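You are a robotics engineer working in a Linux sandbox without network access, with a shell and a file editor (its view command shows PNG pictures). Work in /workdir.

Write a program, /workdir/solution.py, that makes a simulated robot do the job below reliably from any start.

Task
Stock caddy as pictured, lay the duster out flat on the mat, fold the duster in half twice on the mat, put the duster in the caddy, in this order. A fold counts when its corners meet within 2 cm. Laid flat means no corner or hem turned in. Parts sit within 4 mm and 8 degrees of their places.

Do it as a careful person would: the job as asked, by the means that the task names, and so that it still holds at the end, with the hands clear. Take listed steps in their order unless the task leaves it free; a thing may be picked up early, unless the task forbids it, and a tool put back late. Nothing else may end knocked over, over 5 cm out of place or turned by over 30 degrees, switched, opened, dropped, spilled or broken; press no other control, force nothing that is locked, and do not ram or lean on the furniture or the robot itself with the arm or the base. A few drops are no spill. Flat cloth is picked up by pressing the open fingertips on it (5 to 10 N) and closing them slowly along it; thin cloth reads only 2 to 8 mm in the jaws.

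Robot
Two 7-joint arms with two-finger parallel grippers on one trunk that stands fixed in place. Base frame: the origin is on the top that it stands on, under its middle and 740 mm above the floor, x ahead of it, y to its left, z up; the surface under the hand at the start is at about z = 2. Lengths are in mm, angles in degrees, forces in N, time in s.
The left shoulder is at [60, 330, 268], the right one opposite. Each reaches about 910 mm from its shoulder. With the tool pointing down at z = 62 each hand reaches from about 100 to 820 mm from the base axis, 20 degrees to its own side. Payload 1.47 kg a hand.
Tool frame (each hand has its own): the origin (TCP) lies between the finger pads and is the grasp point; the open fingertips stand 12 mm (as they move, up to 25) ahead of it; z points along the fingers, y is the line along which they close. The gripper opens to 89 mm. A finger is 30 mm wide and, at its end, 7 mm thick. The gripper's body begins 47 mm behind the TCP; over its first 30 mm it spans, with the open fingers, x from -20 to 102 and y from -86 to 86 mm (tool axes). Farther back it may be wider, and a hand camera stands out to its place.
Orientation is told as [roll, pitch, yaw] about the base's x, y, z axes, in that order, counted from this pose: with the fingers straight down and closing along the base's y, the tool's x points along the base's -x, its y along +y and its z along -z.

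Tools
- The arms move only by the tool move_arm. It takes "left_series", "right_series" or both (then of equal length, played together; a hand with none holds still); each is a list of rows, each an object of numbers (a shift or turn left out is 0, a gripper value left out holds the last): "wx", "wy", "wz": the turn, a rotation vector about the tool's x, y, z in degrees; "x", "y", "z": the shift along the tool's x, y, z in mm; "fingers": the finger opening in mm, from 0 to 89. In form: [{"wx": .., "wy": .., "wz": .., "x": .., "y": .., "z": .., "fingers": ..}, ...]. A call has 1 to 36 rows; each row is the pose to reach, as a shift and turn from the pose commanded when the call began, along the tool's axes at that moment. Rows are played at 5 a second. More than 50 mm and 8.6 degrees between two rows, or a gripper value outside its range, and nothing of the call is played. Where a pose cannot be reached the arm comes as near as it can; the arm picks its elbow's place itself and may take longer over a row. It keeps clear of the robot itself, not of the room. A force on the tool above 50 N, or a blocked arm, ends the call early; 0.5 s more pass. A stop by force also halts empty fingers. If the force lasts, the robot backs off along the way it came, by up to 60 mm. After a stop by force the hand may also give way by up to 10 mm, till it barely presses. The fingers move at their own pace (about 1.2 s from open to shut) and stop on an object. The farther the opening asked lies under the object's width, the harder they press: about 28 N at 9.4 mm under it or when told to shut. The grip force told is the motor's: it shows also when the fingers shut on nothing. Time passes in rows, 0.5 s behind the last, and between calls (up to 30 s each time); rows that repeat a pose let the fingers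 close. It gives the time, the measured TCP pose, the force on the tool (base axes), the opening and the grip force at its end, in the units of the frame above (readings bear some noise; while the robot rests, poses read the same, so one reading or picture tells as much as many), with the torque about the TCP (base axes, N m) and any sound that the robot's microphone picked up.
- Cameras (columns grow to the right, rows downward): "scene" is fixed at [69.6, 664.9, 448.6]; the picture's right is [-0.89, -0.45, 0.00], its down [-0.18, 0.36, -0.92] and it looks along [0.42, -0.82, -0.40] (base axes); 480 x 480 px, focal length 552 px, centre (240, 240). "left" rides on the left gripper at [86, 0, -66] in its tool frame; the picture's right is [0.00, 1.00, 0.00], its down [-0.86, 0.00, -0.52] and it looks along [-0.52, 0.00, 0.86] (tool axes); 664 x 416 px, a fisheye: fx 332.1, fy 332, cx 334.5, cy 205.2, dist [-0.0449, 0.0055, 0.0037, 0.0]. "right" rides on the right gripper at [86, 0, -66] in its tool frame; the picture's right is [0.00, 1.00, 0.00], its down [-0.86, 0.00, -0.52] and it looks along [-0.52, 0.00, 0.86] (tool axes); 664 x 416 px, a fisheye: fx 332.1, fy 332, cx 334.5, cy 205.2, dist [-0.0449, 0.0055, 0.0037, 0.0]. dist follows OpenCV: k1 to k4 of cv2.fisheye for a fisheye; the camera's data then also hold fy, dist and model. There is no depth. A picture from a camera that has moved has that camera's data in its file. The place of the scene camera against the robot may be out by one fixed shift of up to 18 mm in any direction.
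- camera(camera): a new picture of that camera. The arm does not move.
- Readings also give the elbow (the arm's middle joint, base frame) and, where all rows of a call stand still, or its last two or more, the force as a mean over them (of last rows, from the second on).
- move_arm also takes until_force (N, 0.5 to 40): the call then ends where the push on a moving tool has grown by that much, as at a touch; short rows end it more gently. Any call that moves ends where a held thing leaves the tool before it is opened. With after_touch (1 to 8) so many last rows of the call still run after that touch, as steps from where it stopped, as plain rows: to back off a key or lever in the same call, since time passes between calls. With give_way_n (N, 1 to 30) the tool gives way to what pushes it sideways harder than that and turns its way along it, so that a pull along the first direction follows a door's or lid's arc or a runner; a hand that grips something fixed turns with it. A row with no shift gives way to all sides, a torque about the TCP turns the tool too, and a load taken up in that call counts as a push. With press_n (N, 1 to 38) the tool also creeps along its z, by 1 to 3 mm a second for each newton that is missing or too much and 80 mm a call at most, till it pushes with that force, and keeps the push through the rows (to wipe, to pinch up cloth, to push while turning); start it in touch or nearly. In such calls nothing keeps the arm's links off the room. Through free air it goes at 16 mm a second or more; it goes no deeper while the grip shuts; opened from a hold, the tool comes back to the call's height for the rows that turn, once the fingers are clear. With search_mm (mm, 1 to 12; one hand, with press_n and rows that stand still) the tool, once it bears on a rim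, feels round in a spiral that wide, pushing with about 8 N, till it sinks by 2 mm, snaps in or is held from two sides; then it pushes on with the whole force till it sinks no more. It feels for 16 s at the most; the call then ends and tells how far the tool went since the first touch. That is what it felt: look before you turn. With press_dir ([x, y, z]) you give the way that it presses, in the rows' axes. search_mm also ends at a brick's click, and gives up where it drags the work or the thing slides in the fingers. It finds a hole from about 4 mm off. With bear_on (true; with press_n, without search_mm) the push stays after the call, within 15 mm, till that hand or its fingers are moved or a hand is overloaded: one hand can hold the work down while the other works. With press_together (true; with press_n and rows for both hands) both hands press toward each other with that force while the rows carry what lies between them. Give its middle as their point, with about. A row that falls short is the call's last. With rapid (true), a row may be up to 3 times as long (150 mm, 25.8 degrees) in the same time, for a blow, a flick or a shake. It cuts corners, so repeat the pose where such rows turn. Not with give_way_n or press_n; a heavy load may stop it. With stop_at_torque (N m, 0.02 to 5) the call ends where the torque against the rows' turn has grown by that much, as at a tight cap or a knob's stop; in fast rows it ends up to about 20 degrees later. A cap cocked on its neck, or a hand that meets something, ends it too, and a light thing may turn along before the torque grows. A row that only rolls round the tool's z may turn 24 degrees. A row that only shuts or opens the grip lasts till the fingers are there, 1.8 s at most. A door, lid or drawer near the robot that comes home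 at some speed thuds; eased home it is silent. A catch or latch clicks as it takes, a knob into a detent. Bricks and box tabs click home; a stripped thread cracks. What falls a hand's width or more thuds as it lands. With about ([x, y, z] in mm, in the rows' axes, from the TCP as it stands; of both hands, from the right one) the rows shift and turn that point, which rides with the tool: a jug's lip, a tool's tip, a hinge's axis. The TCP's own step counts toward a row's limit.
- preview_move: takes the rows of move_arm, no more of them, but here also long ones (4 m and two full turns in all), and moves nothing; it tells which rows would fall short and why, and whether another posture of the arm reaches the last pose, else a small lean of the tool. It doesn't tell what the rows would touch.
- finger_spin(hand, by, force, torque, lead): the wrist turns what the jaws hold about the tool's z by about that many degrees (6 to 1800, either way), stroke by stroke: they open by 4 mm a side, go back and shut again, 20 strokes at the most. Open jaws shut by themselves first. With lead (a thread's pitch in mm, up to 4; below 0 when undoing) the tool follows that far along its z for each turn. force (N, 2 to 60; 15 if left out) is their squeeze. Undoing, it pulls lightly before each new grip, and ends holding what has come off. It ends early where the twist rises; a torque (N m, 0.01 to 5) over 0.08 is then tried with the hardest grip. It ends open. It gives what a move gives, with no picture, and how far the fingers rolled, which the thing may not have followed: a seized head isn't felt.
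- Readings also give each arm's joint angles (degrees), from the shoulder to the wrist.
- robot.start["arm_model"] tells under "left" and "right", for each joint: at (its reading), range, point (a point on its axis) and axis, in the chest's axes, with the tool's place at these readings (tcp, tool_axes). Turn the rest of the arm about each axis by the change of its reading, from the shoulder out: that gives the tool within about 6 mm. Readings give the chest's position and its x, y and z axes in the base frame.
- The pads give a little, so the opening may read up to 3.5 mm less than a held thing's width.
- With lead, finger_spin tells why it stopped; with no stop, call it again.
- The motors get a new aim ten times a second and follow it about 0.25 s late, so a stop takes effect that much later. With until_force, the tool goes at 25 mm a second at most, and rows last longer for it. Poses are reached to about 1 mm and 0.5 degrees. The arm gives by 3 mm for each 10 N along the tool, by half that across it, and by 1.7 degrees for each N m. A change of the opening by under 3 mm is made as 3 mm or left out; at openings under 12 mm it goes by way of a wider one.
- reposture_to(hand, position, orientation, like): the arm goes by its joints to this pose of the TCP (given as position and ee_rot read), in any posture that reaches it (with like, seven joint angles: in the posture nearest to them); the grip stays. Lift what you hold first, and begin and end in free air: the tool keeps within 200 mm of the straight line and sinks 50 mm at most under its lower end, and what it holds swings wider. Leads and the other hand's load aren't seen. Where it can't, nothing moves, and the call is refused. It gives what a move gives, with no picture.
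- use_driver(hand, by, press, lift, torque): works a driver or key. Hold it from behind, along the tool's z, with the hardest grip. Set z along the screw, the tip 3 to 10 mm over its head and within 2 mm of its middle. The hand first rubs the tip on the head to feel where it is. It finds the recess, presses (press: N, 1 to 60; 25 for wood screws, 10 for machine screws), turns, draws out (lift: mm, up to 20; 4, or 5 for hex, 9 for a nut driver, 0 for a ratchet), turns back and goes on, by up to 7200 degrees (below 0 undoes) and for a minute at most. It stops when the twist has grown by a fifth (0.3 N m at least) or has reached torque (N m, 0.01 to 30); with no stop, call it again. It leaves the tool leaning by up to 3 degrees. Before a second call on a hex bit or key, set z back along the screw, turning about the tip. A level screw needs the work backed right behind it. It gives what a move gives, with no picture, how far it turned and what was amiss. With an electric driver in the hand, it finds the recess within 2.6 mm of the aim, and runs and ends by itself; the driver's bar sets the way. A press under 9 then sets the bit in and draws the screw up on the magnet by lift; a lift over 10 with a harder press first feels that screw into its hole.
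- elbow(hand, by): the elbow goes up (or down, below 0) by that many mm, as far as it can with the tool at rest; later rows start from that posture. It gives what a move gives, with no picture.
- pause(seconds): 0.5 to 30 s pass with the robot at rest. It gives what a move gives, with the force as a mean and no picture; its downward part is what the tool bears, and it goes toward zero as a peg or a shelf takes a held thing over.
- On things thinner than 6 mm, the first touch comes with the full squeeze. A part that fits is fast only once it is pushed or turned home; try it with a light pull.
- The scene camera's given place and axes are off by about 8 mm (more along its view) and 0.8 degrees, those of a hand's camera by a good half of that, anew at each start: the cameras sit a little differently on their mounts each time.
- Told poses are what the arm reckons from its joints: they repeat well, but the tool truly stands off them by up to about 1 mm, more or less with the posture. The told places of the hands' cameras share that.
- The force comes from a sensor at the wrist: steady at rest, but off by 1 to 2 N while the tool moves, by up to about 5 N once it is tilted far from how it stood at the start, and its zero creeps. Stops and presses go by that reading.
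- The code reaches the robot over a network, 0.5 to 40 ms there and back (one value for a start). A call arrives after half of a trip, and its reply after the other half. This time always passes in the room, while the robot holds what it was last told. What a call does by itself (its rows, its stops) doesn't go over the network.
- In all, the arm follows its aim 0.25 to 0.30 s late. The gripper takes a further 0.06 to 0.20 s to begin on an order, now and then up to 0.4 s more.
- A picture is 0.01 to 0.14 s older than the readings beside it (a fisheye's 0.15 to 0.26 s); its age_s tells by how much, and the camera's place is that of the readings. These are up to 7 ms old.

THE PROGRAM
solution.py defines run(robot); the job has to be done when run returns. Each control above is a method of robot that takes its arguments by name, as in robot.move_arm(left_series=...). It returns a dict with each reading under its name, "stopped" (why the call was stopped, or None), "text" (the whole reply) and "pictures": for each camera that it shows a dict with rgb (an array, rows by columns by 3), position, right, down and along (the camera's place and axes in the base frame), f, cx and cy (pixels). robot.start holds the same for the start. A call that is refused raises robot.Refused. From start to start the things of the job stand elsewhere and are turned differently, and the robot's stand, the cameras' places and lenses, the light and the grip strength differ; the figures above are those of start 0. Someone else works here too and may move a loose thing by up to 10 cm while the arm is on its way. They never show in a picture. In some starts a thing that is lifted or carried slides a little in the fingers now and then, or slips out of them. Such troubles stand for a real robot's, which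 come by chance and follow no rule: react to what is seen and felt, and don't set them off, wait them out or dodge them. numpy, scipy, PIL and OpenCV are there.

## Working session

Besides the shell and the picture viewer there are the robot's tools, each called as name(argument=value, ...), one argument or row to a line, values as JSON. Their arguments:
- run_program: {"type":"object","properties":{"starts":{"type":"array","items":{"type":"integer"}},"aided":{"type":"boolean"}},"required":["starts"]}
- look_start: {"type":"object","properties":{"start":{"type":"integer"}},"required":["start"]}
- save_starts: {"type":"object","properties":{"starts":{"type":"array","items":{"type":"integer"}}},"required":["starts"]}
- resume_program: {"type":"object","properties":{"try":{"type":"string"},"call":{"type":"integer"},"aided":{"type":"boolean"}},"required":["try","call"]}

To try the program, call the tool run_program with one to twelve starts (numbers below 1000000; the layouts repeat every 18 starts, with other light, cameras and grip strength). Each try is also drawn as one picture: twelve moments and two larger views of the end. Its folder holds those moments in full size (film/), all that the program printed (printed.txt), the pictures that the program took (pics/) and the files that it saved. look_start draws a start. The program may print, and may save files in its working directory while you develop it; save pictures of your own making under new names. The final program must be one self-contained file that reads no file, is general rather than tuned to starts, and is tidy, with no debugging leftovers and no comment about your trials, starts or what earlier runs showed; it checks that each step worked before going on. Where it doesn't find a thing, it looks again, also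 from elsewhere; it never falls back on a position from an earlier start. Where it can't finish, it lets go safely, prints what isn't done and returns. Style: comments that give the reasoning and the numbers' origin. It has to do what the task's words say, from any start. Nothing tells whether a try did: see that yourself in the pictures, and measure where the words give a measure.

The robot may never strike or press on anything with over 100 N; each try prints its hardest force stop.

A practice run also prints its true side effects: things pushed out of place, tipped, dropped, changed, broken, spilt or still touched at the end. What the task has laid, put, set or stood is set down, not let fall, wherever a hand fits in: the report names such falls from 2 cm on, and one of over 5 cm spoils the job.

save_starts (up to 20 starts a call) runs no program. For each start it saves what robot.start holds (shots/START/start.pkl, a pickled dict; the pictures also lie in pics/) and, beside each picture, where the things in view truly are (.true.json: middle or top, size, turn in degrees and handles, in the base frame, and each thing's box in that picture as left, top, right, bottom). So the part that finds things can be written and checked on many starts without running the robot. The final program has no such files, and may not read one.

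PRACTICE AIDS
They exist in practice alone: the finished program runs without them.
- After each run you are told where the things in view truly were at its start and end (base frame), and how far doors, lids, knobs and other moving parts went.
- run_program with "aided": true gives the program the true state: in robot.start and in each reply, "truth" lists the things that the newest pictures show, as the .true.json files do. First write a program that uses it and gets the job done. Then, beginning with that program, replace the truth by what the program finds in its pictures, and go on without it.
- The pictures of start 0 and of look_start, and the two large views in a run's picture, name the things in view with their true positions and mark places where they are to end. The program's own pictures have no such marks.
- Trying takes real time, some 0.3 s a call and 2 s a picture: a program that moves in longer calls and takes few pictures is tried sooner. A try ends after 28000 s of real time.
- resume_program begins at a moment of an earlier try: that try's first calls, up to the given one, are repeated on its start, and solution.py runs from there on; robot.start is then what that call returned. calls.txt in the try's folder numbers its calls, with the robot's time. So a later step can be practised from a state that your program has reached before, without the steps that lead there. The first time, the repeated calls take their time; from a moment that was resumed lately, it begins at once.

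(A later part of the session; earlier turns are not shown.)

```bash
cd /workdir && cat dev/p8*.py dev/q0*.py
```

```text
# ---------------------------------------------------------------------------------------------
# Handling the duster
# ---------------------------------------------------------------------------------------------

PINCH = 30.0        # the opening from which a pleat is pinched up beside a hem
WIDE_PINCH = 41.0   # from this one, three strips wide, the two strips nearest to the middle rise
PINCH_FORCE = 8.0   # within the 5 to 10 N advised
PIN_FORCE = 5.0     # one fingertip holds the cloth down with this while the other moves
LIGHT_FORCE = 3.0   # enough for the fingertips to take the cloth along
INSET = 22.0        # this far inside a hem, both open fingertips stand on the cloth
SIDES = {"left": 1, "right": -1}
CLEAR_Z = 110.0     # an empty hand passes over the duster at this height
FIRM_PLEAT = 1.55   # a pleat reads 2 mm in the jaws; what reads less is a bare edge, and slips


def tips_at(point, z, yaw, lean=(0.0, 0.0)):
    """The pose that has the shut fingertips at height z over a point."""
    pose = Pose(at_height(point, z), yaw, lean)
    return pose.moved(-tip_reach(0) * pose.axes[:, 2])


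def touching(point, yaw, lean=(0.0, 0.0)):
    """The pose that has the fingertips on the cloth; leaning, they stand on one end of their 30 mm edge."""
    pose = tips_at(point, CLOTH_Z, yaw, lean)
    return pose.moved(15 * pose.axes[:, 0] * np.clip(10 * pose.axes[2, 0], -1, 1))


def closing(opening):
    """The openings, 3 mm apart, by which fingertips on the cloth gather a whole number of strips from each side.

    Gathering more would raise the next strip on one side only, and the pleat would be off its line.
    """
    end = opening % (2 * STRIP)
    if end < 12:
        return [*np.arange(opening - 3, 11, -3), 6.0, 0.0, 0.0, 0.0]
    return [*np.linspace(opening, end, int(opening - end) // 3 + 1)[1:], end, end, end]


def finger_rows(opening, openings, still=0):
    """Rows that slide the fingers over the cloth; `still` is the side of the tool's y whose finger stays put.

    The tool follows fingertips that draw back as they open. The tiny shifts make the rows timed; plain ones
    would move the fingers at full speed.
    """
    return [{"fingers": float(f), "y": still * float(opening - f) / 2,
             "z": max(tip_reach(opening) - tip_reach(f), 0.0) + 0.01 * k} for k, f in enumerate(openings)]


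def middle_of(station):
    return np.mean([pose.position[:2] for pose in station.values()], axis=0)


class ClothHands:
    """The moves that all work on the duster is made of. A station is a pose for each hand that takes part."""

    def __init__(self, bench):
        self.bench, self.arms = bench, bench.arms

    def leeway(self, stations, opening=PINCH):
        """How far a series of stations stays from the arms' limits, the furniture and the other arm."""
        arms, margins = self.arms, []
        # A hand that holds the cloth can't unwind its wrist on the way.
        wound = {h: arms.unwound(h, pose).yaw - pose.yaw for h, pose in stations[0].items()}
        between = [{h: a[h].toward(b[h], share) for h in a} for a, b in zip(stations, stations[1:])
                   for share in np.linspace(0, 1, 2 + int(dist(middle_of(a), middle_of(b)) // 25))[1:-1]]
        for station in stations + between:
            margins.append(arms.gap(**{h: station.get(h, self.bench.parking(h)) for h in HANDS}))
            for hand, pose in station.items():
                points = hand_points(pose, opening)
                margins += [arms.ease(hand, pose), self.bench.room(points), self.bench.caddy_room(points),
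                            WRIST_RANGE - abs(pose.yaw + wound[hand] - arms.mid_yaw(hand, pose.position))]
            if min(margins) < 0:
                break
        return min(margins)

    def best(self, plans, opening=PINCH):
        """Of (merit, stations, plan), the plan of most merit that the arms have room for, or None.

        Checking the room takes time, so `stations` is a function that gives them, if any. 20 mm of room is plenty.
        """
        most, chosen = -np.inf, None
        for merit, stations, plan in sorted(plans, key=lambda plan: -plan[0]):
            if merit > most and (series := stations()) and (room := self.leeway(series, opening)) > 0:
                if merit - max(20 - room, 0) / 10 > most:
                    most, chosen = merit - max(20 - room, 0) / 10, plan
        return chosen

    def viewpoint(self, hand, eye):
        """The pose for a view from `eye`, or from near it, that is clear of all else and needs least turning."""
        options = []
        for aside in ((0, 0, 0), (70, 0, 0), (70, -70, 0), (70, 70, 0), (140, 0, 0), (140, -100, 0)):
            for yaw in range(0, 360, 15):
                # With this tilt what lies under the camera shows above the picture's middle, clear of the fingers.
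                tilt = 23.0 + np.degrees(bearing(yaw) @ aside[:2] / eye[2])
                pose = self.arms.unwound(hand, camera_pose(eye + aside, yaw, tilt))
                options.append((abs(pose.yaw - self.arms.aim[hand].yaw) + 3 * np.linalg.norm(aside)
                                + 30 * max(30 - self.leeway([{hand: pose}], OPEN), 0), pose))
        return min(options, key=lambda option: option[0])[1]

    def look(self, middle, height=430.0, z=CLOTH_Z):
        """The duster, seen from straight above; where it isn't, the mat and the table beside it are tried."""
        places = [self.bench.mat.world(place) for place in ((0, 0), (0, 350), (-60, -300), (200, 400))]
        sheet = None
        for _ in range(3 + len(places)):
            hand = "left" if middle[1] > -260 and self.arms.radius("left", middle) > 260 else "right"
            self.bench.park(other(hand))
            self.bench.move(hand, self.viewpoint(hand, at_height(middle, height)), CLEAR_Z, fingers=OPEN)
            view = self.bench.look(hand)
            found = find_duster(view)
            if found is not None:
                sheet = Sheet(view, found, z)
                if dist(sheet.middle, middle[:2]) < (100 if sheet.whole else 15):
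                    break
                middle = sheet.middle
            elif places:
                middle, height = places.pop(0), 480.0
        if not sheet:
            raise Trouble("the duster was not found")
        pw(self.arms,'LOOK %.2f'%sheet.share)  #DBG
        log('   ',sheet.is_flat(),*sheet.dbg,np.array(sheet.box).round(),sheet.size.round(),[round(c.flaw,1) for c in sheet.corners if c.flaw<5])  #DBG
        return sheet

    def approach(self, station, opening, holding):
        """Bring the hands down until their fingertips touch the cloth; gives the torques felt before that."""
        arms = self.arms
        if not holding:
            for hand in set(HANDS) - set(station):
                self.bench.park(hand)
            # Each hand may stand where the other has to go; then one clears out first.
            if len(station) == 2 and max(arms.gap(**{h: station[h].at_z(CLEAR_Z)}) for h in HANDS) < 60:
                self.bench.park("left")
        for hand in sorted(station, key=lambda h: -arms.gap(**{h: station[h]})):
            self.bench.move(hand, station[hand].at_z(CLEAR_Z), CLEAR_Z, fingers=opening)
            arms.square_up(hand)
        arms.go_both({h: [pose.moved(UP * 45)] for h, pose in station.items()})
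        arms.call("pause", seconds=0.5)
        idle = {h: arms.torque(h) for h in station}
        for hand, pose in station.items():
            arms.follow({hand: [pose.moved(UP * -8)]}, step=5.0, until_force=2.5)
        return idle

    def pinch(self, station, opening=PINCH, holding=()):
        """Press the open fingertips on the cloth and close them along it; gives the hands that stayed empty."""
        arms = self.arms
        self.level(self.approach(station, opening, holding), opening)
        arms.press(dict.fromkeys(station, finger_rows(opening, closing(opening))), PINCH_FORCE)
        self.shut(station)
        return [hand for hand in station if not self.holds(hand, FIRM_PLEAT)]

    def shut(self, hands):
        """Take the push off the fingertips, so that they drag no more cloth along, and shut them on the pleat."""
        arms = self.arms
        o=[arms.opening(h) for h in hands]  #DBG
        arms.follow({h: [arms.aim[h].moved(UP * 2)] for h in hands})
        arms.follow({h: [arms.aim[h].moved(UP * z) for z in (0, 0, 0, 2, 3)] for h in hands}, fingers=0)
        pw(arms,'pinched %s from %s'%([arms.opening(h) for h in hands],o))  #DBG

    def level(self, idle, opening):
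        """Tilt the pressing hands till both fingertips bear.

        A third of a degree lifts one of them off; across a step between layers it takes several degrees.
        """
        arms = self.arms
        tilts, steps, turned = (dict.fromkeys(idle, value) for value in (0.0, 0.0, False))
        L=[]  #DBG
        for _ in range(6):
            arms.press({h: [{"wx": tilt}] * 3 for h, tilt in tilts.items()}, PINCH_FORCE)
            for h in idle:
                # The load's lever, as a share of the way from the middle to a fingertip.
                uneven = (arms.torque(h) - idle[h]) @ arms.aim[h].axes[:, 0] * 1000 / PINCH_FORCE / (opening / 2 + 3)
                L.append('%s%.1f'%(h[0],uneven))  #DBG
                tilts[h] = 0.0
                if abs(uneven) > 0.5:
                    turned[h] |= uneven * steps[h] < 0
                    size = np.clip(abs(steps[h]) * (0.5 if turned[h] else 2.0), 0.35, 2.0)
                    tilts[h] = steps[h] = float(size * np.sign(uneven))
            if not any(tilts.values()):
                break
        log('  level',*L)  #DBG

    def holds(self, hand, least=0.9):
        return self.arms.opening(hand) > least

    def carry(self, stations, step=28.0):
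        self.arms.go_both({h: [station[h] for station in stations] for h in stations[0]}, step=step)
        if not all(self.holds(hand) for hand in stations[0]):
            raise Trouble("the duster slipped out")

    def rise(self, hands):
        self.arms.go_both({h: [self.arms.aim[h].at_z(max(CLEAR_Z, self.arms.aim[h].position[2]))] for h in hands})

    def release(self, hands, opening=40.0):
        """Open the fingers lightly pressed on the cloth, which spreads the pleat out again."""
        self.arms.press(dict.fromkeys(hands, [{"fingers": f} for f in (0.0, 0.0, opening)]), LIGHT_FORCE)
        pw(self.arms,'released')  #DBG
        self.rise(hands)

    def tauten(self, most):
        """Draw the hands apart, by `most` at most, until the cloth between them is just taut; gives by how much."""
        arms = self.arms
        before = arms.aim["left"].position - arms.aim["right"].position
        along, gained = at_height(unit(before[:2]), 0.0), 0.0
        arms.call("pause", seconds=0.5)
        slack = (arms.force("right") - arms.force("left")) @ along / 2
        for _ in range(4):
            arms.follow({h: [arms.aim[h].moved(side * (most - gained) / 2 * along)] for h, side in SIDES.items()},
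                        step=4.0, until_force=2.0)
            stopped = arms.stopped
            arms.call("pause", seconds=0.5)
            gained = (arms.aim["left"].position - arms.aim["right"].position - before) @ along
            tension = (arms.force("right") - arms.force("left")) @ along / 2 - slack
            log('  taut %.0f + %.0f of %.0f tension %.1f (%.1f)'%(before@along,gained,most,tension,slack),bool(stopped))  #DBG
            # The sensor errs by as much while the tool moves, so only a pull that lasts at rest counts.
            if tension > 0.6 or not stopped:
                break
        # The two arms give by 0.3 mm for each newton.
        return gained - 2.0 - 0.6 * tension

    def set_down(self):
        """After a mishap: lay down whatever still hangs from a hand, and let go of it there."""
        arms = self.arms
        for hand in sorted(HANDS, key=lambda h: arms.opening(h) < 20 and self.holds(h)):
            now = arms.aim[hand]
            if arms.opening(hand) < 20 and self.holds(hand) and now.position[2] > 60:
                ends = [tips_at(now.position[:2] + reach * bearing(way), 15.0, now.yaw)
                        for reach in (0.8 * now.position[2], 0.4 * now.position[2], 0.0) for way in range(0, 360, 30)]
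                if arms.opening(other(hand)) > 20:
                    with suppress(Trouble):
                        self.bench.park(other(hand))
                arms.follow({hand: [next((end for end in ends if self.leeway([{hand: end}]) > 15), ends[-1])]})
            arms.set_fingers([hand], max(arms.opening(hand) // 1, 40.0))
            arms.follow({hand: [arms.aim[hand].at_z(max(CLEAR_Z, arms.aim[hand].position[2]))]})

    def slide(self, start, end):
        """Press the shut fingertips on the cloth and draw it over the table, from one station to another."""
        arms = self.arms
        self.approach(start, 0.0, ())
        arms.press({h: [{"z": 0.0}] * 2 for h in start}, LIGHT_FORCE)
        shifts = {h: end[h].position - start[h].position for h in start}
        count = min(int(max(map(np.linalg.norm, shifts.values())) // 12) + 1, 35)
        shares = [*np.arange(1, count + 1) / count, 1.0]
        arms.press({h: arms.rows(h, [arms.aim[h].moved(shifts[h] * share) for share in shares]) for h in start},
                   LIGHT_FORCE)
        pw(arms,'slid %s %s'%(arms.stopped,[arms.force(h) for h in start]))  #DBG
        self.rise(start)


# ---------------------------------------------------------------------------------------------
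# Laying the duster flat on the mat
# ---------------------------------------------------------------------------------------------

class Flattener(Opener):
    """Takes the last ridges out of the open duster and draws it onto the mat."""

    def place(self):
        """Where its middle is to lie: near the mat's, but with its corner clear of the right arm's column."""
        corner = self.bench.mat.world((-SIDE / 2, -SIDE / 2))
        return self.bench.mat.world(np.full(2, np.clip(110 - self.arms.radius("right", corner), 6, 24)))

    def on_mat(self, points):
        return (np.abs(self.bench.mat.local(points)) < MAT_SIZE / 2 - 3).all()

    def stretch_plans(self, sheet, hem):
        """Ways to press on both corners of a hem and draw them out and apart, till they face the other two."""
        corners = np.roll(sheet.quad, -hem, axis=0)
        # A corner may have no more than its flap free, so the fingertips stand at its very edge.
        points = [sheet.inside(corner + 14 * unit(far - corner), 7.0) for corner, far in (corners[:2], corners[1::-1])]
        along = unit(corners[2] - corners[3])
        forward = -leftward(along)

        def stations(way, twists, hem_middle, lean):
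            line = way * (points[1] - points[0])
            start = Pair(np.mean(points, axis=0), heading(line), np.linalg.norm(line), 0, twists)
            angle = wrap(heading(way * along), start.heading)
            # The fingers end 10 mm farther apart than the hem lets them, slipping on it, so that it is taut.
            end = Pair(hem_middle - 7 * forward, angle, SIDE - 28 + 10, 0,
                       {h: twist + start.heading - angle for h, twist in twists.items()})
            return [pair.touching(lean_toward(forward, lean)) for pair in (start, end)]

        for way, twists, drag, lean in product((1, -1), twist_choices(), (30, 20, 10, 3), (0, 15)):
            hem_middle = corners[2:].mean(0) + (SIDE + drag) * forward
            if drag < 5 or not self.on_mat(sheet.outline) or self.on_mat(hem_middle + 4 * forward):
                plan = partial(stations, way, twists, hem_middle, lean)
                yield drag / 10 - lean / 20, plan, plan

    def stretch(self, sheet, hem):
        """Gives where the duster then lies, or None if the hands have no room for it."""
        plan = self.best(self.stretch_plans(sheet, hem), 0.0)
        log('STRETCH',hem,plan and [{h[0]:p.position[:2].astype(int).tolist() for h,p in st.items()} for st in plan()])  #DBG
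        if not plan:
            return None
        self.slide(*plan())
        return middle_of(plan()[1]) - SIDE / 2 * bearing(90 * hem)

    def draw_plans(self, sheet):
        """Ways to draw the open duster toward its place. Drawn from straight ahead of its middle, it doesn't turn."""
        def room(shift):
            return self.bench.room(at_height(sheet.outline[::20] + shift, 0.0))

        whole = self.place() - sheet.box[:2]
        least = min(room(0), room(whole), 3) - 3
        toward_arm = self.arms.base["right"] - self.place()
        for shift in whole * list(product((1, 0.6, 0), (1, 0.6, 0.3, 0))):
            # The way along x counts double: there is more room for it before the duster is beside an arm.
            gain = np.abs(shift) @ (2, 1) / (np.abs(whole) @ (2, 1))
            if gain < 0.15 or min(room(share * shift) for share in np.linspace(0, 1, 9)) < least:
                continue
            ahead = shift / np.abs(Frame(0, 0, sheet.box.angle).local(shift)).max()
            for lead, hand, yaw, lean in product((120, 95, 70), HANDS, range(0, 360, 60), (0, 20)):
                start = touching(sheet.middle + lead * ahead, yaw, lean_toward(toward_arm, lean))
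                start = self.arms.unwound(hand, start)
                stations = [{hand: start}, {hand: start.moved(at_height(shift, 0.0))}]
                merit = 2 * gain + lead / 30 - lean / 60 - abs(start.yaw - self.arms.aim[hand].yaw) / 600
                yield merit, stations.copy, stations

    def draw(self, sheet):
        """Gives where the duster then lies, or None if it can't be drawn onto the mat as it is.

        Its right hem has to be on the mat already. The mat's edge turns out what is tucked under behind that.
        """
        leading = self.bench.mat.local(sheet.quad[[0, 3]])[:, 1].max()
        if self.on_mat(sheet.outline) or leading > MAT_SIZE[1] / 2 - 8:
            return None
        stations = self.best(self.draw_plans(sheet), 0.0)
        log('DRAW',stations and [{h[0]:p.position[:2].astype(int).tolist() for h,p in st.items()} for st in stations])  #DBG
        if not stations:
            return None
        self.slide(*stations)
        return sheet.middle + middle_of(stations[1]) - middle_of(stations[0])

    def remedies(self, sheet, head):
        """What may help the duster as it shows, best first: (name, how often it is worth trying, step).

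        Stretching takes out ridges, which cost up to a quarter of its area, but nothing that is turned in.
        """
        if head is not None and sheet.share > 0.72:
            yield "head", 1, partial(self.stretch, sheet, head)
        if sheet.share > 0.8:
            yield "draw", 3, partial(self.draw, sheet)
        if sheet.share > 0.85 and self.on_mat(sheet.middle) and all(sheet.sharp):
            # A hem is drawn taut itself, and less firmly the two that it pulls along.
            short = np.maximum(SIDE - 8 - sheet.hems, 0)
            hems = sorted(range(4), key=lambda k: -short[k] - 0.7 * (short[k - 1] + short[k - 3]))
            for hem in hems:
                yield hem, 1, partial(self.stretch, sheet, hem)
            yield "shortest", 1, partial(self.stretch, sheet, hems[0])

    def smooth(self, sheet):
        """Work on the duster that was just laid for as long as that may help; gives the last sight of it."""
        tried = Counter()
        head = None if self.tail is None else round(heading(-self.tail) / 90) % 4
        while not (sheet.is_flat() and self.on_mat(sheet.outline)):
            for name, most, step in self.remedies(sheet, head):
                if tried[name] < most and (middle := step()) is not None:
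                    tried[name] += 1
                    break
            else:
                break
            sheet = self.look(middle)
        return sheet
```

```bash
cd /workdir && cat dev/p9*.py; cat dev/dbg.py; cat dev/cs.py dev/g1.sh
```

```text
# ---------------------------------------------------------------------------------------------
# Opening the duster
# ---------------------------------------------------------------------------------------------

TRAIL_LEAN = 20.0   # the fingers point back along cloth that they draw, so it isn't kinked at their tips
HEM_SPAN = SIDE - 2 * INSET
FLAP = 13.0         # a hem pinched at the inset hangs this far out of the jaws
SPLAY_LOSS = 30.0   # fingers that lean apart pinch with the inner ends of their tips, 15 mm from the middle
HANG_Z = 335.0      # held beside two corners, the cloth hangs 245 mm down; held anyhow, up to this much
HANG_AT = np.array([335.0, 90.0])  # here it can be turned round clear of the leaflet and the arms
TO_MAT = -90        # the course from the free part of the table to the mat

# A place to pinch, the corner of the outline that it lies in if there is a clean one, and what it promises.
Hold = namedtuple("Hold", "point tip corner merit")


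class Pair(namedtuple("Pair", "middle heading span splay twists")):
    """Two hands on one line of the cloth, which runs with that heading from the right hand to the left one.

    They lean apart by `splay` to make room for their wrists; `twists` are their yaws less the heading.
    """

    def hands(self, lean):
        along = bearing(self.heading)
        return {h: (self.middle + side * self.span / 2 * along, self.heading + self.twists[h],
                    np.add(lean, lean_toward(-side * along, self.splay))) for h, side in SIDES.items()}

    def touching(self, lean=(0.0, 0.0)):
        return {h: touching(*place) for h, place in self.hands(lean).items()}

    def at(self, z, shift=(0.0, 0.0), lean=(0.0, 0.0)):
        return {h: tips_at(point + shift, z, yaw, tilt) for h, (point, yaw, tilt) in self.hands(lean).items()}

    def lifted(self):
        """The pair as it is carried, with some slack."""
        return self._replace(span=0.95 * (self.span - SPLAY_LOSS * (self.splay > 0)))

    def spans_hem(self):
        """Whether the taut line between the carrying hands is as long as a hem that is all there."""
        return abs(self.span + SPLAY_LOSS * (self.splay > 0) - HEM_SPAN) < 20


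def twist_choices():
    """A hand pinches the same pleat with its camera on either side."""
    return [dict(zip(HANDS, halves)) for halves in product((0.0, 180.0), repeat=2)]


class Opener(ClothHands):
    """Opens the heap.

    Hung taut from two places and drawn down over the table, the cloth shows its own corners at the tail end.
    Hung from two of those, it lies open.
    """

    def __init__(self, bench):
        super().__init__(bench)
        self.tail = None         # the direction in which the part that hung lowest was laid
        self.sound_head = False  # whether the hem opposite is known to have nothing turned in
        self.last_share = 0.0    # how much of it showed before it was last taken up
        self.chance = np.random.default_rng(0)  # breaks ties, so that a hold that fails isn't tried for ever

    def take(self, station, inward):
        """Pinch the cloth up; a hand that stays empty tries again, wider and farther inside."""
        empty = self.pinch(station)
        if empty:
            self.release(empty)
            again = {h: station[h].moved(at_height(4 * unit(inward - station[h].position[:2]), 0.0)) for h in empty}
            self.pinch(again, WIDE_PINCH, holding=set(station) - set(empty))
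        if not all(self.holds(hand, FIRM_PLEAT) for hand in station):
            raise Trouble("the fingers came up empty")

    def holds_on(self, sheet):
        corners = [corner for corner in sheet.corners if corner.flaw < 3.0]
        places = [(corner.point, corner) for corner in corners]
        places += [(tip, None) for tip in sheet.tips() if all(dist(tip, corner.point) > 30 for corner in corners)]
        # Where the last step gained nothing, the corners in sight are the wrong ones; the tail hides others.
        tail_merit = 6.0 if sheet.share < min(self.last_share + 0.06, 0.6) else 2.0 * sheet.hidden
        for tip, corner in places:
            merit = 0.3 * self.chance.random()
            if corner:
                # A blunt corner of the open duster is turned in, and a pinch there would keep it so.
                merit += max(0.8 * min(3.5 - corner.flaw, 2.5) - 1.2 * (corner.blunt > 9 and sheet.share > 0.8), 0)
            if self.tail is not None:
                way = sheet.outline @ self.tail
                merit += tail_merit * (tip @ self.tail - way.min()) / np.ptp(way)
            yield Hold(sheet.inside(tip, INSET), tip, corner, merit)

    def trail_plans(self, sheet, holds):
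        """Ways to hang the duster from one hand and draw it away from the robot, beside the leaflet."""
        back = lean_toward((-1, 0), TRAIL_LEAN)

        def stations(hand, grip, quarter, far, lane):
            yaw = wrap(180 + quarter, self.arms.mid_yaw(hand, np.array([350, lane])))
            return [{hand: pose} for pose in (
                grip, grip.at_z(150), tips_at((180, lane), 375, yaw, back), tips_at((190, lane), 330, yaw, back),
                tips_at((far - 70, lane), 35, yaw, back / 2), tips_at((far, lane), 8, yaw))]

        for hold in holds:
            # In a heap no corner looks clean; what sticks out farthest is most likely one.
            merit = dist(hold.tip, sheet.middle) / 20 + hold.merit / 4 + hold.point[0] / 80
            inward = heading(sheet.middle - hold.point)
            for hand, quarter, lean, far, aside in product(HANDS, (0, 180), (0, 14, -14), (560, 510), (0, 50)):
                grip = touching(hold.point, inward + quarter, lean_toward(bearing(inward), lean))
                lane = max(self.bench.mat.y + self.bench.leaflet[1] + 60, 70) + aside
                plan = partial(stations, hand, self.arms.unwound(hand, grip), quarter, far, lane)
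                yield merit + far / 100 - aside / 100 - abs(lean) / 20, plan, plan

    def trail(self, sheet, holds):
        plan = self.best(self.trail_plans(sheet, holds))
        if not plan:
            raise Trouble("no hand can get at the duster")
        stations = plan()
        log('TRAIL',[{h:(p.position.astype(int).tolist(),int(p.yaw)) for h,p in st.items()} for st in (stations[0],stations[-1])])  #DBG
        self.take(stations[0], sheet.middle)
        self.tail, self.last_share = None, sheet.share
        self.carry(stations[1:3])
        self.arms.call("pause", seconds=0.5)
        pw(self.arms,'hanging')  #DBG
        self.carry(stations[3:])
        self.release(stations[0])
        self.tail, self.sound_head = np.array([-1.0, 0.0]), False
        return middle_of(stations[-1]) + 110 * self.tail

    def lift_stations(self, pair, goal):
        """From the pinch up to where the duster hangs free, with its line turned to the heading `goal`."""
        turn_by = wrap(goal - pair.heading)
        pair = pair._replace(heading=goal - turn_by)
        return [pair.touching(), pair.lifted().at(130.0), *(
            pair.lifted()._replace(heading=pair.heading + share * turn_by).at(
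                130 + share * (HANG_Z - 130), share * (HANG_AT - pair.middle))
            for share in (1 / 3, 2 / 3, 1))]

    def pair_merit(self, sheet, first, second):
        """How likely two holds are the ends of a hem that has the cloth on its left."""
        span, outward = dist(first.point, second.point), -leftward(unit(second.point - first.point))
        # What lies right of the line ends up as a flap; where it reaches far, the line is likely a diagonal.
        flap = sheet.share_beyond(first.point + INSET * outward, outward)
        across = np.interp(((sheet.outline - first.point) @ outward).max(), (40, 65), (0, 1))
        too_long = max(dist(first.tip, second.tip) - SIDE - 4, span - HEM_SPAN - 18, 0)
        # Where most of the cloth shows, a short hem has an end turned in.
        too_short = max(SIDE - 10 - dist(first.tip, second.tip), 0) * (sheet.share > 0.75)
        if span < 88 or flap > min(0.35 * sheet.share, 0.2):
            return None
        return (first.merit + second.merit + min(span, HEM_SPAN) / 60 - min(too_long / 8 + too_short / 10, 4)
                - 12 * flap - 2 * across)

    def pair_plans(self, sheet):
        """Ways to take the duster in both hands, with the course on which it is then laid."""
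        for first, second in permutations(self.holds_on(sheet), 2):
            merit, line = self.pair_merit(sheet, first, second), second.point - first.point
            if merit is None:
                continue
            # A pleat runs along the hem where that shows, and else along the line.
            hems = first.corner and first.corner.ahead, second.corner and -second.corner.behind
            in_line = [hem is not None and hem @ unit(line) > 0.7 for hem in hems]
            slants = [wrap(heading(hem) - heading(line)) if fits else 0.0 for hem, fits in zip(hems, in_line)]
            # Hung from both ends of a hem it will come down open; so then it is laid toward the mat.
            whole_hem = all(in_line) and sheet.share > 0.6 and abs(dist(first.tip, second.tip) - SIDE + 10) < 22
            # A hem known to be sound outweighs the tail's: the mat's edge will turn out what is tucked in there.
            sound = self.sound_head and self.tail is not None and leftward(unit(line)) @ self.tail > 0.7
            promise = 2 + (5.5 * sheet.hidden + 0.5) * (sound and sheet.share > 0.75)
            for way, halves, splay, to_mat in product((1, -1), twist_choices(), (0, 8, 16, 24), {False, whole_hem}):
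                twists = {h: halves[h] + slant for h, slant in zip(("right", "left")[::way], slants)}
                pair = Pair(first.point + line / 2, heading(way * line), np.linalg.norm(line), splay, twists)
                course = TO_MAT if to_mat else 90 - 90 * way
                turn_by = abs(wrap(course + 90 * way - pair.heading))
                if turn_by < 125 and (not to_mat or self.can_lay_on_mat(way, splay > 0, *halves.values())):
                    # A camera between the hands leaves fewer ways to lay the cloth down.
                    cramped = 0.3 * ((halves["left"] == 0) + (halves["right"] != 0))
                    # The hem that leads now is likely to be taken the same way round for the way to the mat.
                    dead_end = not any(self.can_lay_on_mat(way, False, *both.values()) for both in twist_choices())
                    yield (merit + promise * to_mat - splay / 16 - turn_by / 200 - cramped - 2.5 * dead_end,
                           partial(self.lift_stations, pair, course + 90 * way), (pair, way, course))

    @cache
    def can_lay_on_mat(self, way, splayed, *twists):
        span = HEM_SPAN - 8 - SPLAY_LOSS * splayed  # the least at which a whole hem comes taut
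        pair = Pair(HANG_AT, TO_MAT + 90 * way, span, 16 * splayed, dict(zip(HANDS, twists)))
        return bool(self.best(self.lay_plans(pair, TO_MAT)))

    def lay_places(self, course):
        """Where a lay may end, with the merit of each place."""
        mat = self.bench.mat
        if course == TO_MAT:
            # A hem that lies on the table can't be drawn up the mat's edge, so it is put down beyond that.
            for x, over in product((20, 5, -10), (110, 85, 60, 160, 210)):
                yield x / 60 - abs(over - 110) / 100, mat.world((x, MAT_SIZE[1] / 2 - over))
        else:
            for x, y in product(range(200, 560, 30), mat.y + np.arange(160, 500, 35)):
                # Both hands get at all four corners if its middle comes to lie near (400, 80).
                if (astray := (x, y) - 115 * bearing(course) - (400, 80))[0] ** 2 < 80 ** 2:
                    yield -np.linalg.norm(astray * (2, 1)) / 150, np.array([x, y])

    def lay_plans(self, pair, course):
        """Ways to draw the hanging duster down over the table, with room for its tail."""
        forward = bearing(course)
        back, ahead = lean_toward(-forward, TRAIL_LEAN), lean_toward(forward, 15.0)

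        def stations(laid, travel, lean):
            # Hung from a hem, its tail touches with the hands at 225 to 255 mm. Through that range they glide, which
            # sweeps the tail back before it can buckle under. Then they come down as fast as they go forward.
            drop, glide, sink = (260, min(travel - 207, 105), 34) if pair.spans_hem() else (min(travel - 25, 305), 9, 9)
            path = ((-travel, HANG_Z, lean * back), (5 - travel, drop, lean * back),
                    (5 - travel + glide, drop - sink, lean * back),
                    (glide + drop - sink - travel - 24, FLAP + 16, lean * back), (0, FLAP + 12, ahead),
                    # Dragged on, the flap would be turned in; so the hands come down backward, which turns it out.
                    (0, FLAP + 4, ahead), (-FLAP, 9, 0 * ahead))
            return [pair.at(HANG_Z), *(laid.at(z, x * forward, tilt) for x, z, tilt in path)]

        for (merit, end), travel, lean, splay in product(self.lay_places(course), (360, 335, 310, 285), (1, 0),
                                                         {0, 16, pair.splay}):
            # The tail needs room, and so does the stretching of the hem afterward.
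            area = [end + x * forward + side * (pair.span / 2 + wider) * leftward(forward)
                    for x, wider in ((25 - travel, 0), (75 * (course != TO_MAT), 45 * (course == 0)))
                    for side in (-1, 1)]
            if self.bench.room(at_height(area, 0.0)) > 0:
                plan = partial(stations, pair._replace(middle=end, splay=splay), travel, lean)
                yield merit + travel / 70 + lean / 3 - splay / 12, plan, plan

    def lay(self, pair, way, course, sheet):
        stations = self.lift_stations(pair, course + 90 * way)
        log('PAIR way %d course %d span %.0f splay %d'%(way,course,pair.span,pair.splay),{h:(p.position[:2].astype(int).tolist(),int(p.yaw),near(self.arms,p.position)) for h,p in stations[0].items()})  #DBG
        self.take(stations[0], sheet.middle)
        self.tail, self.last_share = None, sheet.share
        self.carry(stations[1:])
        span = pair.lifted().span
        span += self.tauten(340.0 - span)
        pw(self.arms,'hanging')  #DBG
        # Now that the line is taut, the pleats run along it.
        twists = {h: 180.0 * np.round(twist / 180) for h, twist in pair.twists.items()}
        pair = Pair(HANG_AT, course + 90 * way, span, pair.splay, twists)
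        for slack in (0, 8, 16):
            if plan := self.best(self.lay_plans(pair._replace(span=span - slack), course)):
                break
        else:
            raise Trouble("there is no room to lay the duster down")
        stations = plan()
        log('  lay',[{h[0]:p.position.astype(int).tolist() for h,p in st.items()} for st in (stations[1],stations[-1])])  #DBG
        self.carry(stations[1:2])
        self.arms.call("pause", seconds=0.7)
        self.carry(stations[2:-2])
        self.carry(stations[-2:], step=6.0)
        # A pleat of a single layer reads under 3.4 mm.
        self.sound_head = course != TO_MAT and pair.spans_hem() and max(map(self.arms.opening, HANDS)) < 3.4
        self.release(HANDS)
        self.tail = -bearing(course)
        return middle_of(stations[-1]) + 100 * self.tail

    def open_further(self, sheet):
        """One step toward an open duster; gives about where it then lies. A heap is too small for two hands."""
        plan = self.best(self.pair_plans(sheet)) if self.tail is not None or sheet.share > 0.3 else None
        return self.lay(*plan, sheet) if plan else self.trail(sheet, self.holds_on(sheet))

    def unfold(self, sheet):
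        """Taken by its edges, a folded duster would stay folded; so its top layer is lifted by the middle."""
        points = sheet.box.world(np.array([(0, 0), (0, 30), (0, -30), (30, 0), (-30, 0)]))
        return self.trail(sheet, [Hold(point, sheet.middle, None, 0.0) for point in points])


import json, time, pickle
T0=time.time()
def log(*a):
    with open('log.txt','a') as f: print('[%4.0f]'%(time.time()-T0),*a,file=f)
def truth(arms,n):
    r=None
    for t in arms.reading.get('truth',[]):
        if t['name']==n: r=t
    return r
def show(arms,h,tag=''):
    L=arms.reading; log(tag,'t=%.1f'%L['t'],h,L[h+'_position'],L[h+'_ee_rot'],'F',L[h+'_force'],'open',L[h+'_opening'],L[h+'_finger_force'],'q',[int(v) for v in L[h+'_joint angles']],arms.stopped or '')
def dus(arms,tag=''):
    d=truth(arms,'duster')
    if d: log(tag,'t=%.0f'%arms.reading['t'],'own',[[int(v) for v in c] for c in d['own_corners']],'open',d['lies_open'],'top',d['top_z'],{k:v for k,v in d.items() if k not in('name','own_corners','corners','lies_open','top_z','box','centre')} or '')
np.set_printoptions(precision=2,suppress=True,linewidth=250,legacy='1.25')
def resumed(robot,start):
    if 'arm_model' not in robot.start:
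        robot.start['arm_model']={'left':{'point':[[60,330,0]]},'right':{'point':[[60,-330,0]]}}
    b=Bench(robot); m,mat,caddy=STATES[start]
    for h in HANDS: b.mounts[h][:]=m[h]
    b.leaflet=(-240,212); b.mat=Frame(*mat); b.caddy=Frame(*caddy)
    return b
def own(arms): return np.array(truth(arms,'duster')['own_corners'])
def pw(a,tag):
    d=truth(a,'duster')
    if not d: return log(tag,'t %.0f'%a.reading['t'],'open',a.opening('left'),a.opening('right'))
    o=own(a); log(tag,'t %.0f'%a.reading['t'],str(o.astype(int).tolist()).replace(' ',''),'AB %.0f DC %.0f AD %.0f BC %.0f AC %.0f BD %.0f'%tuple(dist(o[i],o[j]) for i,j in ((0,3),(1,2),(0,1),(3,2),(0,2),(3,1))),'top %d'%d['top_z'],d['lies_open'],'open',a.opening('left'),a.opening('right'))
def logitem(arms,item,s):
    t=truth(arms,item.name)
    if s.score>0.3 and t:
        e=(s.foot+s.axis*item.height/2-t['centre'])[:2]
        if s.score<0.5 or s.axis[2]<.5 or np.abs(e).max()>2.5: log('  see',item.name,'%.2f'%s.score,e.round(1),'LYING' if s.axis[2]<.5 else '')
    elif s.score>0.3: log('  see',item.name,'%.2f'%s.score,s.foot.round(),'LYING' if s.axis[2]<.5 else '')
def near(a,p):
    if not truth(a,'duster'): return ''
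    d=np.linalg.norm(own(a)[:,:2]-p[:2],axis=1); return ' '.join('%s%d'%('ADCB'[k],d[k]) for k in np.argsort(d) if d[k]<60)
CAP=3900
class TimeUp(BaseException): pass
_run=run
def run(robot):
    import traceback; log("clock",time.strftime("%H:%M:%S"))
    try: (globals().get('drive') or _run)(robot)
    except TimeUp: log('TIMEUP')
    except Exception: log('CRASH',traceback.format_exc()[-900:])
AGAIN=False
def again(b):
    while AGAIN:
        f=Folder(b); f.start_folds=2; f.put_away(b.caddy.world(TRAY_MIDDLE)); log('DONE',b.arms.reading['t'])
def variant(a,n): return int(abs(sum(a.robot.start['left_position'])+sum(a.robot.start['right_position']))*10+.5)%n
def spread(a):
    if not truth(a,'duster'): return ''
    o=own(a); return 'SPREAD %.0f xy %.0f'%(max(dist(p,q) for p in o for q in o),max(dist(p[:2],q[:2]) for p in o for q in o))
# one-line-per-action summary of the cloth part of logs
import sys,re,os
for r in sys.argv[1:]:
    L=open(f'runs/{r}/log.txt',errors='ignore').read(); L=L[L.find('STOCKED'):].split('\n'); out=[]; print('==',r)
    for i,l in enumerate(L):
        l=re.sub(r'^\[ *\d+\] ','',l)
        if l.startswith('LOOK'):
            m=re.search(r'LOOK ([\d.]+) t (\d+)',l); out.append('=%s@%s'%(m[1][1:] if m[1][0]=='0' else m[1],m[2]))
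            d=re.search(r'AB (\d+) DC (\d+) AD (\d+) BC (\d+) AC (\d+) BD (\d+)',l)
            if d and i+2<len(L) and 'PACK' in L[i+2]: out[-1]+='{%s}'%','.join(x for x in d.groups() if int(x)<90)
        elif l.startswith('PAIR'): out.append('P'+re.search(r'course (-?\d+)',l)[1].replace('-90','m').replace('180','n').replace('0','f')+':'+'/'.join(x.replace(' ','') for x in re.findall(r"'([A-D\d ]*)'\)",l)))
        elif l.startswith('pinched'): out.append(re.search(r'\[.*?\]',l)[0].replace(' ',''))
        elif l.startswith('STRETCH'): out.append('S'+l[8]+('-' if 'None' in l else ''))
        elif l.startswith(('TRAIL','IRON','REHEARSE','TIMEUP','DRAW','FOLD','STOW','REDO','DONE','CRASH')): out.append(l.split()[0].replace('IRON','I'+''.join(l.split()[1:2]))+('-' if 'None' in l[:15] else ''))
        elif l.startswith('TROUBLE'): out.append('!'+l[8:38])
        elif l.startswith('  PACK'): out.append(l[6:].replace(' ','').replace('.]',']').replace('.',',',1))
    print(' '.join(out))
for r in "$@"; do echo "== $r"; awk '/FOLD \(/{print prev} /LOOK/{prev=$0} /FOLD \(/{f=1} /TRAIL|PAIR/{f=0} f' runs/$r/log.txt | grep -vE 'level|squared|False|True|relocate' | cut -c8-${W:-235} | sed -E "s/AB [0-9]+ DC [0-9]+ AD [0-9]+ BC [0-9]+ AC [0-9]+ BD [0-9]+ //; s/'left': //; s/'right': //; s/ open .*//" ; done
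```

```bash
cd /workdir && W=260 sh dev/g1.sh 085_start20 085_start25 085_start35; cat dev/looks.py
```

```text
== 085_start20
LOOK 0.98 t 895 [[456,-322,6],[186,-313,3],[190,-43,2],[461,-50,12]] top 12 0.99
FOLD (30, {0.0, 0.0}, (105, 24), 60, 20.0) [ 0. -1.] [{'l': ([326, -79, 28], 88), 'r': ([321, -286, 28], 88)}, {'l': ([404, -73, 36], 89), 'r': ([404, -280, 36], 89)}]
pinched [2.4, 2.4] from [12.8, 11.6] t 925 [[441,-322,5],[203,-315,3],[208,-41,2],[447,-51,12]] top 22 0.88
hung t 931 [[212,-313,26],[201,-307,29],[217,-44,39],[219,-50,26]] top 164 0.11
LOOK 0.48 t 946 [[283,-315,2],[280,-308,6],[287,-39,2],[285,-42,2]] top 16 0.49
  PACK 1 [ 0. -2.] 0.972 [ 2.  2. 12. 13.] SPREAD 276 xy 276
SWING (-1, -1, 15) [{'r': ([404, -297, 27], -91)}, {'r': ([419, -59, 37], -271)}]
pinched [2.8] from [12.0] t 968 [[282,-313,2],[289,-305,5],[287,-41,3],[286,-43,2]] top 21 0.48
let go t 980 [[286,-39,8],[320,-111,4],[293,-36,2],[286,-40,2]] top 33 0.25
LOOK 0.25 t 989 [[286,-39,8],[320,-111,4],[293,-36,2],[286,-40,2]] top 33 0.25
  PACK 2 [-2.  2.] 0.976 [5. 4. 6. 4.] SPREAD 80 xy 80
STOW (-1, 68, 25, -10, 0) [{'r': ([409, -107, 26], -90)}, {'r': ([340, -239, 44], -180)}, {'r': ([232, -586, 39], -180)}]
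gathered T [-0.08  0.04  0.01] t=1016.5 right [390.8, -107.4, 31.0] [-13.4, -0.3, -90.7] F [1.3, -1.2, 8.6]
spine drop 4.0 t 1018 [[289,-34,6],[320,-112,5],[294,-31,2],[288,-35,2]] top 52 0.21
turned t 1022 [[419,-143,8],[340,-164,5],[421,-144,2],[416,-136,2]] top 56 0.22
let go t 1032 [[322,-493,9],[237,-506,7],[317,-490,5],[302,-466,5]] top 52 0.26
LOOK 0.26 t 1037 [[322,-493,9],[237,-506,7],[317,-490,5],[302,-466,5]] top 52 0.25
  PACK 2 [ 7. 18.] 0.872 [ 8. 22. 15. 13.] SPREAD 86 xy 86
REDO
LOOK 0.98 t 1533 [[194,-43,2],[467,-54,2],[458,-330,2],[184,-314,8]] top 10 0.99
FOLD (18, {0.0, 0.0}, (105, 24), 60, 20.0) [ 0. -1.] [{'l': ([331, -70, 27], 87), 'r': ([321, -302, 27], 87)}, {'l': ([404, -60, 36], 89), 'r': ([404, -293, 36], 89)}]
pinched [2.4, 2.4] from [12.4, 12.4] t 1570 [[211,-42,2],[453,-56,2],[442,-332,2],[201,-315,8]] top 26 0.88
hung t 1576 [[202,-38,31],[197,-50,31],[216,-317,30],[182,-306,35]] top 165 0.13
LOOK 0.49 t 1590 [[282,-38,3],[283,-43,2],[284,-318,4],[283,-311,10]] top 19 0.5
  PACK 1 [-0.  0.] 0.98 [13.  3.  8.  8.] SPREAD 280 xy 280
SWING (-1, -1, 15) [{'r': ([407, -295, 27], -90)}, {'r': ([418, -57, 37], -270)}]
pinched [3.2] from [11.6] t 1615 [[287,-42,3],[286,-45,2],[282,-318,5],[289,-314,12]] top 18 0.49
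let go t 1627 [[288,-41,3],[286,-45,2],[286,-30,2],[330,-114,6]] top 32 0.26
LOOK 0.25 t 1636 [[288,-41,3],[286,-45,2],[286,-30,2],[330,-114,6]] top 32 0.26
  PACK 2 [1. 5.] 0.947 [ 7. 12. 11.  3.] SPREAD 95 xy 95
REDO
== 085_start25
LOOK 0.97 t 544 [[507,-243,2],[243,-301,5],[181,-40,5],[447,23,2]] top 10 0.98
FOLD (30, {0.0, 0.0}, (65, 24), 60, 20.0) [ 0. -1.] [{'l': ([322, -41, 28], 102), 'r': ([367, -240, 28], 102)}, {'l': ([409, -25, 36], 90), 'r': ([410, -229, 36], 90)}]
pinched [2.4, 2.0] from [13.3, 12.4] t 574 [[491,-248,2],[258,-300,6],[196,-35,5],[433,18,2]] top 19 0.88
hung t 580 [[209,-265,35],[206,-260,29],[195,10,32],[208,6,28]] top 165 0.12
LOOK 0.48 t 595 [[296,-268,5],[286,-261,10],[285,9,9],[287,4,7]] top 22 0.5
  PACK 1 [1. 1.] 0.959 [ 3.  6.  5. 15.] SPREAD 277 xy 277
SWING (-1, -1, 15) [{'r': ([410, -248, 27], -90)}, {'r': ([421, -10, 37], -270)}]
pinched [2.7] from [12.1] t 624 [[298,-268,3],[291,-260,6],[287,3,9],[288,2,7]] top 22 0.47
let go t 636 [[293,9,7],[334,-31,10],[290,5,6],[290,4,4]] top 34 0.24
LOOK 0.25 t 645 [[293,9,7],[334,-31,10],[290,5,6],[290,4,4]] top 34 0.24
  PACK 2 [1. 4.] 0.951 [10. 13. 13.  2.] SPREAD 57 xy 57
REDO
LOOK 0.98 t 991 [[220,-258,2],[232,14,2],[506,4,7],[493,-271,3]] top 10 0.99
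FOLD (30, {0.0, 0.0}, (65, 24), 60, 20.0) [ 0. -1.] [{'l': ([368, -23, 28], 86), 'r': ([356, -230, 28], 86)}, {'l': ([409, -23, 36], 90), 'r': ([410, -231, 36], 90)}]
pinched [2.0, 2.7] from [12.4, 12.4] t 1023 [[233,-256,2],[249,12,2],[491,5,7],[476,-271,3]] top 21 0.88
hung t 1029 [[208,-263,30],[223,2,34],[232,8,29],[228,-262,28]] top 164 0.11
LOOK 0.49 t 1044 [[289,-264,3],[286,6,3],[288,11,2],[295,-266,2]] top 18 0.51
  PACK 1 [-0.  1.] 0.971 [ 5.  3. 11. 12.] SPREAD 277 xy 277
SWING (-1, -1, 15) [{'r': ([413, -244, 27], -89)}, {'r': ([421, -6, 37], -269)}]
pinched [3.2] from [12.4] t 1072 [[293,-270,3],[289,4,3],[291,10,2],[292,-267,2]] top 19 0.49
let go t 1084 [[311,34,6],[291,8,4],[291,10,2],[288,12,6]] top 20 0.28
LOOK 0.26 t 1093 [[311,34,6],[291,8,4],[291,10,2],[288,12,6]] top 20 0.28
  PACK 2 [ 3. 17.] 0.915 [ 6. 26. 27.  3.] SPREAD 33 xy 33
REDO
LOOK 0.98 t 1416 [[216,13,2],[491,7,2],[489,-264,8],[214,-262,3]] top 9 0.98
FOLD (30, {0.0, 0.0}, (65, 24), 60, 20.0) [ 0. -1.] [{'l': ([353, -23, 28], 89), 'r': ([351, -230, 28], 89)}, {'l': ([409, -24, 36], 90), 'r': ([410, -230, 36], 90)}]
pinched [2.4, 2.0] from [12.8, 12.8] t 1447 [[232,13,2],[477,5,2],[475,-265,8],[229,-261,3]] top 23 0.88
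hung t 1453 [[209,7,29],[200,-6,31],[212,-265,26],[207,-259,27]] top 164 0.1
LOOK 0.49 t 1468 [[285,9,7],[294,-2,12],[292,-269,2],[285,-263,7]] top 16 0.51
  PACK 1 [-0.  1.] 0.978 [4. 3. 7. 9.] SPREAD 278 xy 278
SWING (-1, -1, 15) [{'r': ([411, -246, 27], -90)}, {'r': ([421, -8, 37], -270)}]
pinched [2.7] from [12.4] t 1494 [[290,7,8],[299,-5,12],[284,-269,2],[279,-263,6]] top 17 0.49
let go t 1506 [[296,13,7],[298,1,11],[289,11,19],[296,15,12]] top 19 0.26
LOOK 0.25 t 1515 [[296,13,7],[298,1,11],[289,11,19],[296,15,12]] top 19 0.26
  PACK 2 [1. 4.] 0.964 [6. 5. 4. 4.] SPREAD 16 xy 14
STOW (-1, 68, 25, -10, 0) [{'r': ([413, -57, 26], -91)}, {'r': ([344, -188, 44], -179)}, {'r': ([279, -537, 39], -179)}]
gathered T [0.07 0.   0.  ] t=1540.4 right [395.4, -56.3, 28.0] [-12.9, 0.1, -91.1] F [2.1, -0.6, 6.1]
spine drop 3.6 t 1542 [[286,8,6],[289,-5,9],[278,3,15],[285,9,9]] top 35 0.22
turned t 1546 [[411,-76,6],[398,-80,9],[405,-67,15],[411,-75,9]] top 45 0.23
let go t 1556 [[346,-419,6],[331,-416,12],[342,-414,16],[347,-419,10]] top 27 0.26
LOOK 0.26 t 1561 [[346,-419,6],[331,-416,12],[342,-414,16],[347,-419,10]] top 27 0.26
  PACK 2 [5. 6.] 0.961 [10.  6.  4.  8.] SPREAD 16 xy 16
DONE 1560.9
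LOOK 0.26 t 1564 [[346,-419,6],[331,-416,12],[342,-414,16],[347,-419,10]] top 27 0.26
  PACK 2 [5. 6.] 0.961 [10.  6.  4.  8.] SPREAD 16 xy 16
REDO
== 085_start35
LOOK 0.97 t 623 [[499,-272,6],[224,-273,2],[214,-5,3],[488,2,3]] top 12 0.98
FOLD (18, {180.0, 180.0}, (65, 24), 60, 20.0) [ 0. -1.] [{'l': ([351, -23, 28], 272), 'r': ([361, -252, 28], 272)}, {'l': ([414, -13, 35], 269), 'r': ([414, -242, 35], 269)}]
pinched [2.5, 2.8] from [12.8, 12.0] t 660 [[484,-275,5],[241,-277,2],[228,-4,3],[474,0,2]] top 17 0.89
hung t 667 [[233,-266,28],[217,-257,30],[220,12,33],[220,5,27]] top 165 0.12
LOOK 0.49 t 681 [[297,-268,3],[290,-261,3],[290,12,5],[295,6,3]] top 20 0.51
  PACK 1 [1. 3.] 0.96 [ 3.  2.  8. 15.] SPREAD 280 xy 280
SWING (-1, -1, 15) [{'r': ([416, -245, 27], -90)}, {'r': ([427, -7, 37], -270)}]
pinched [2.8] from [13.2] t 700 [[295,-267,3],[290,-260,3],[291,12,6],[295,6,3]] top 23 0.49
let go t 712 [[297,12,13],[306,15,7],[294,14,4],[296,7,2]] top 21 0.26
LOOK 0.25 t 722 [[297,12,13],[306,15,7],[294,14,4],[296,7,2]] top 21 0.26
  PACK 2 [1. 5.] 0.972 [9. 3. 7. 9.] SPREAD 14 xy 13
STOW (-1, 68, 25, -10, 0) [{'r': ([421, -57, 26], -90)}, {'r': ([352, -189, 44], -180)}, {'r': ([281, -537, 39], -180)}]
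gathered T [-0.1  -0.1   0.05] t=748.0 right [404.8, -56.6, 28.9] [-12.6, 0.0, -90.5] F [1.3, -1.0, 7.5]
spine drop 3.7 t 749 [[300,21,11],[309,23,7],[297,24,3],[299,15,2]] top 42 0.22
turned t 754 [[437,-93,12],[437,-99,6],[438,-86,3],[429,-86,2]] top 51 0.23
let go t 764 [[372,-444,13],[368,-445,8],[369,-432,6],[356,-423,5]] top 26 0.27
LOOK 0.27 t 769 [[371,-444,13],[368,-445,8],[369,-432,6],[356,-423,5]] top 26 0.27
  PACK 2 [ 5. 16.] 0.947 [ 9. 14. 12. 12.] SPREAD 27 xy 26
REDO
LOOK 0.97 t 1644 [[214,-9,6],[480,1,2],[493,-275,2],[219,-283,4]] top 11 0.98
FOLD (30, {0.0, 0.0}, (65, 24), 60, 20.0) [ 0. -1.] [{'l': ([348, -36, 28], 91), 'r': ([355, -245, 28], 91)}, {'l': ([414, -22, 36], 89), 'r': ([414, -232, 36], 89)}]
pinched [2.5, 2.5] from [13.2, 11.2] t 1672 [[227,-9,6],[469,-2,2],[478,-278,2],[235,-284,4]] top 22 0.89
hung t 1679 [[211,10,32],[217,8,27],[211,-266,29],[211,-264,26]] top 164 0.1
LOOK 0.49 t 1694 [[293,10,7],[294,9,4],[293,-267,6],[288,-265,8]] top 13 0.51
  PACK 1 [-2.  2.] 0.977 [3. 4. 3. 6.] SPREAD 277 xy 277
SWING (-1, -1, 15) [{'r': ([416, -248, 27], -90)}, {'r': ([429, -10, 37], -270)}]
pinched [4.0] from [14.0] t 1722 [[293,10,7],[294,9,4],[289,-265,6],[285,-263,7]] top 19 0.49
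let go t 1734 [[298,14,5],[295,9,2],[297,12,9],[307,15,5]] top 17 0.26
LOOK 0.25 t 1743 [[298,14,5],[295,9,2],[297,12,9],[307,15,5]] top 17 0.26
  PACK 2 [2. 2.] 0.978 [7. 3. 6. 3.] SPREAD 14 xy 13
STOW (-1, 68, 25, -10, 0) [{'r': ([419, -59, 26], -92)}, {'r': ([349, -188, 44], -180)}, {'r': ([281, -538, 39], -180)}]
gathered T [-0.05  0.01  0.06] t=1768.5 right [400.6, -57.0, 29.9] [-12.8, 0.1, -92.1] F [-0.8, 3.2, 7.4]
spine drop 3.8 t 1770 [[303,13,3],[300,9,2],[299,10,7],[310,14,4]] top 45 0.22
turned t 1774 [[418,-86,5],[415,-83,2],[414,-85,10],[420,-93,5]] top 53 0.22
let go t 1784 [[349,-429,8],[344,-422,6],[344,-430,13],[351,-436,8]] top 33 0.26
LOOK 0.26 t 1789 [[349,-429,8],[344,-422,6],[344,-430,13],[351,-436,8]] top 33 0.26
  PACK 2 [ 3. 10.] 0.942 [ 7.  9.  5. 17.] SPREAD 16 xy 16
DONE 1789.0
LOOK 0.26 t 1792 [[349,-429,8],[344,-422,6],[344,-430,13],[351,-436,8]] top 33 0.26
  PACK 2 [ 3. 10.] 0.941 [ 4.  9.  7. 17.] SPREAD 16 xy 16
REDO
# picture file of the LOOK at given times: looks.py run t1 t2 ...
import sys,re,glob
run=sys.argv[1]; C=[float(l.split()[1]) for l in open(f'runs/{run}/calls.txt') if 'camera' in l]
P=sorted(glob.glob(f'runs/{run}/pics/*.png'),key=lambda p:int(p.split('/')[-1].split('_')[0]))[-len(C):]
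print(*[P[min(range(len(C)),key=lambda k:abs(C[k]-float(t)))] for t in sys.argv[2:]])
```

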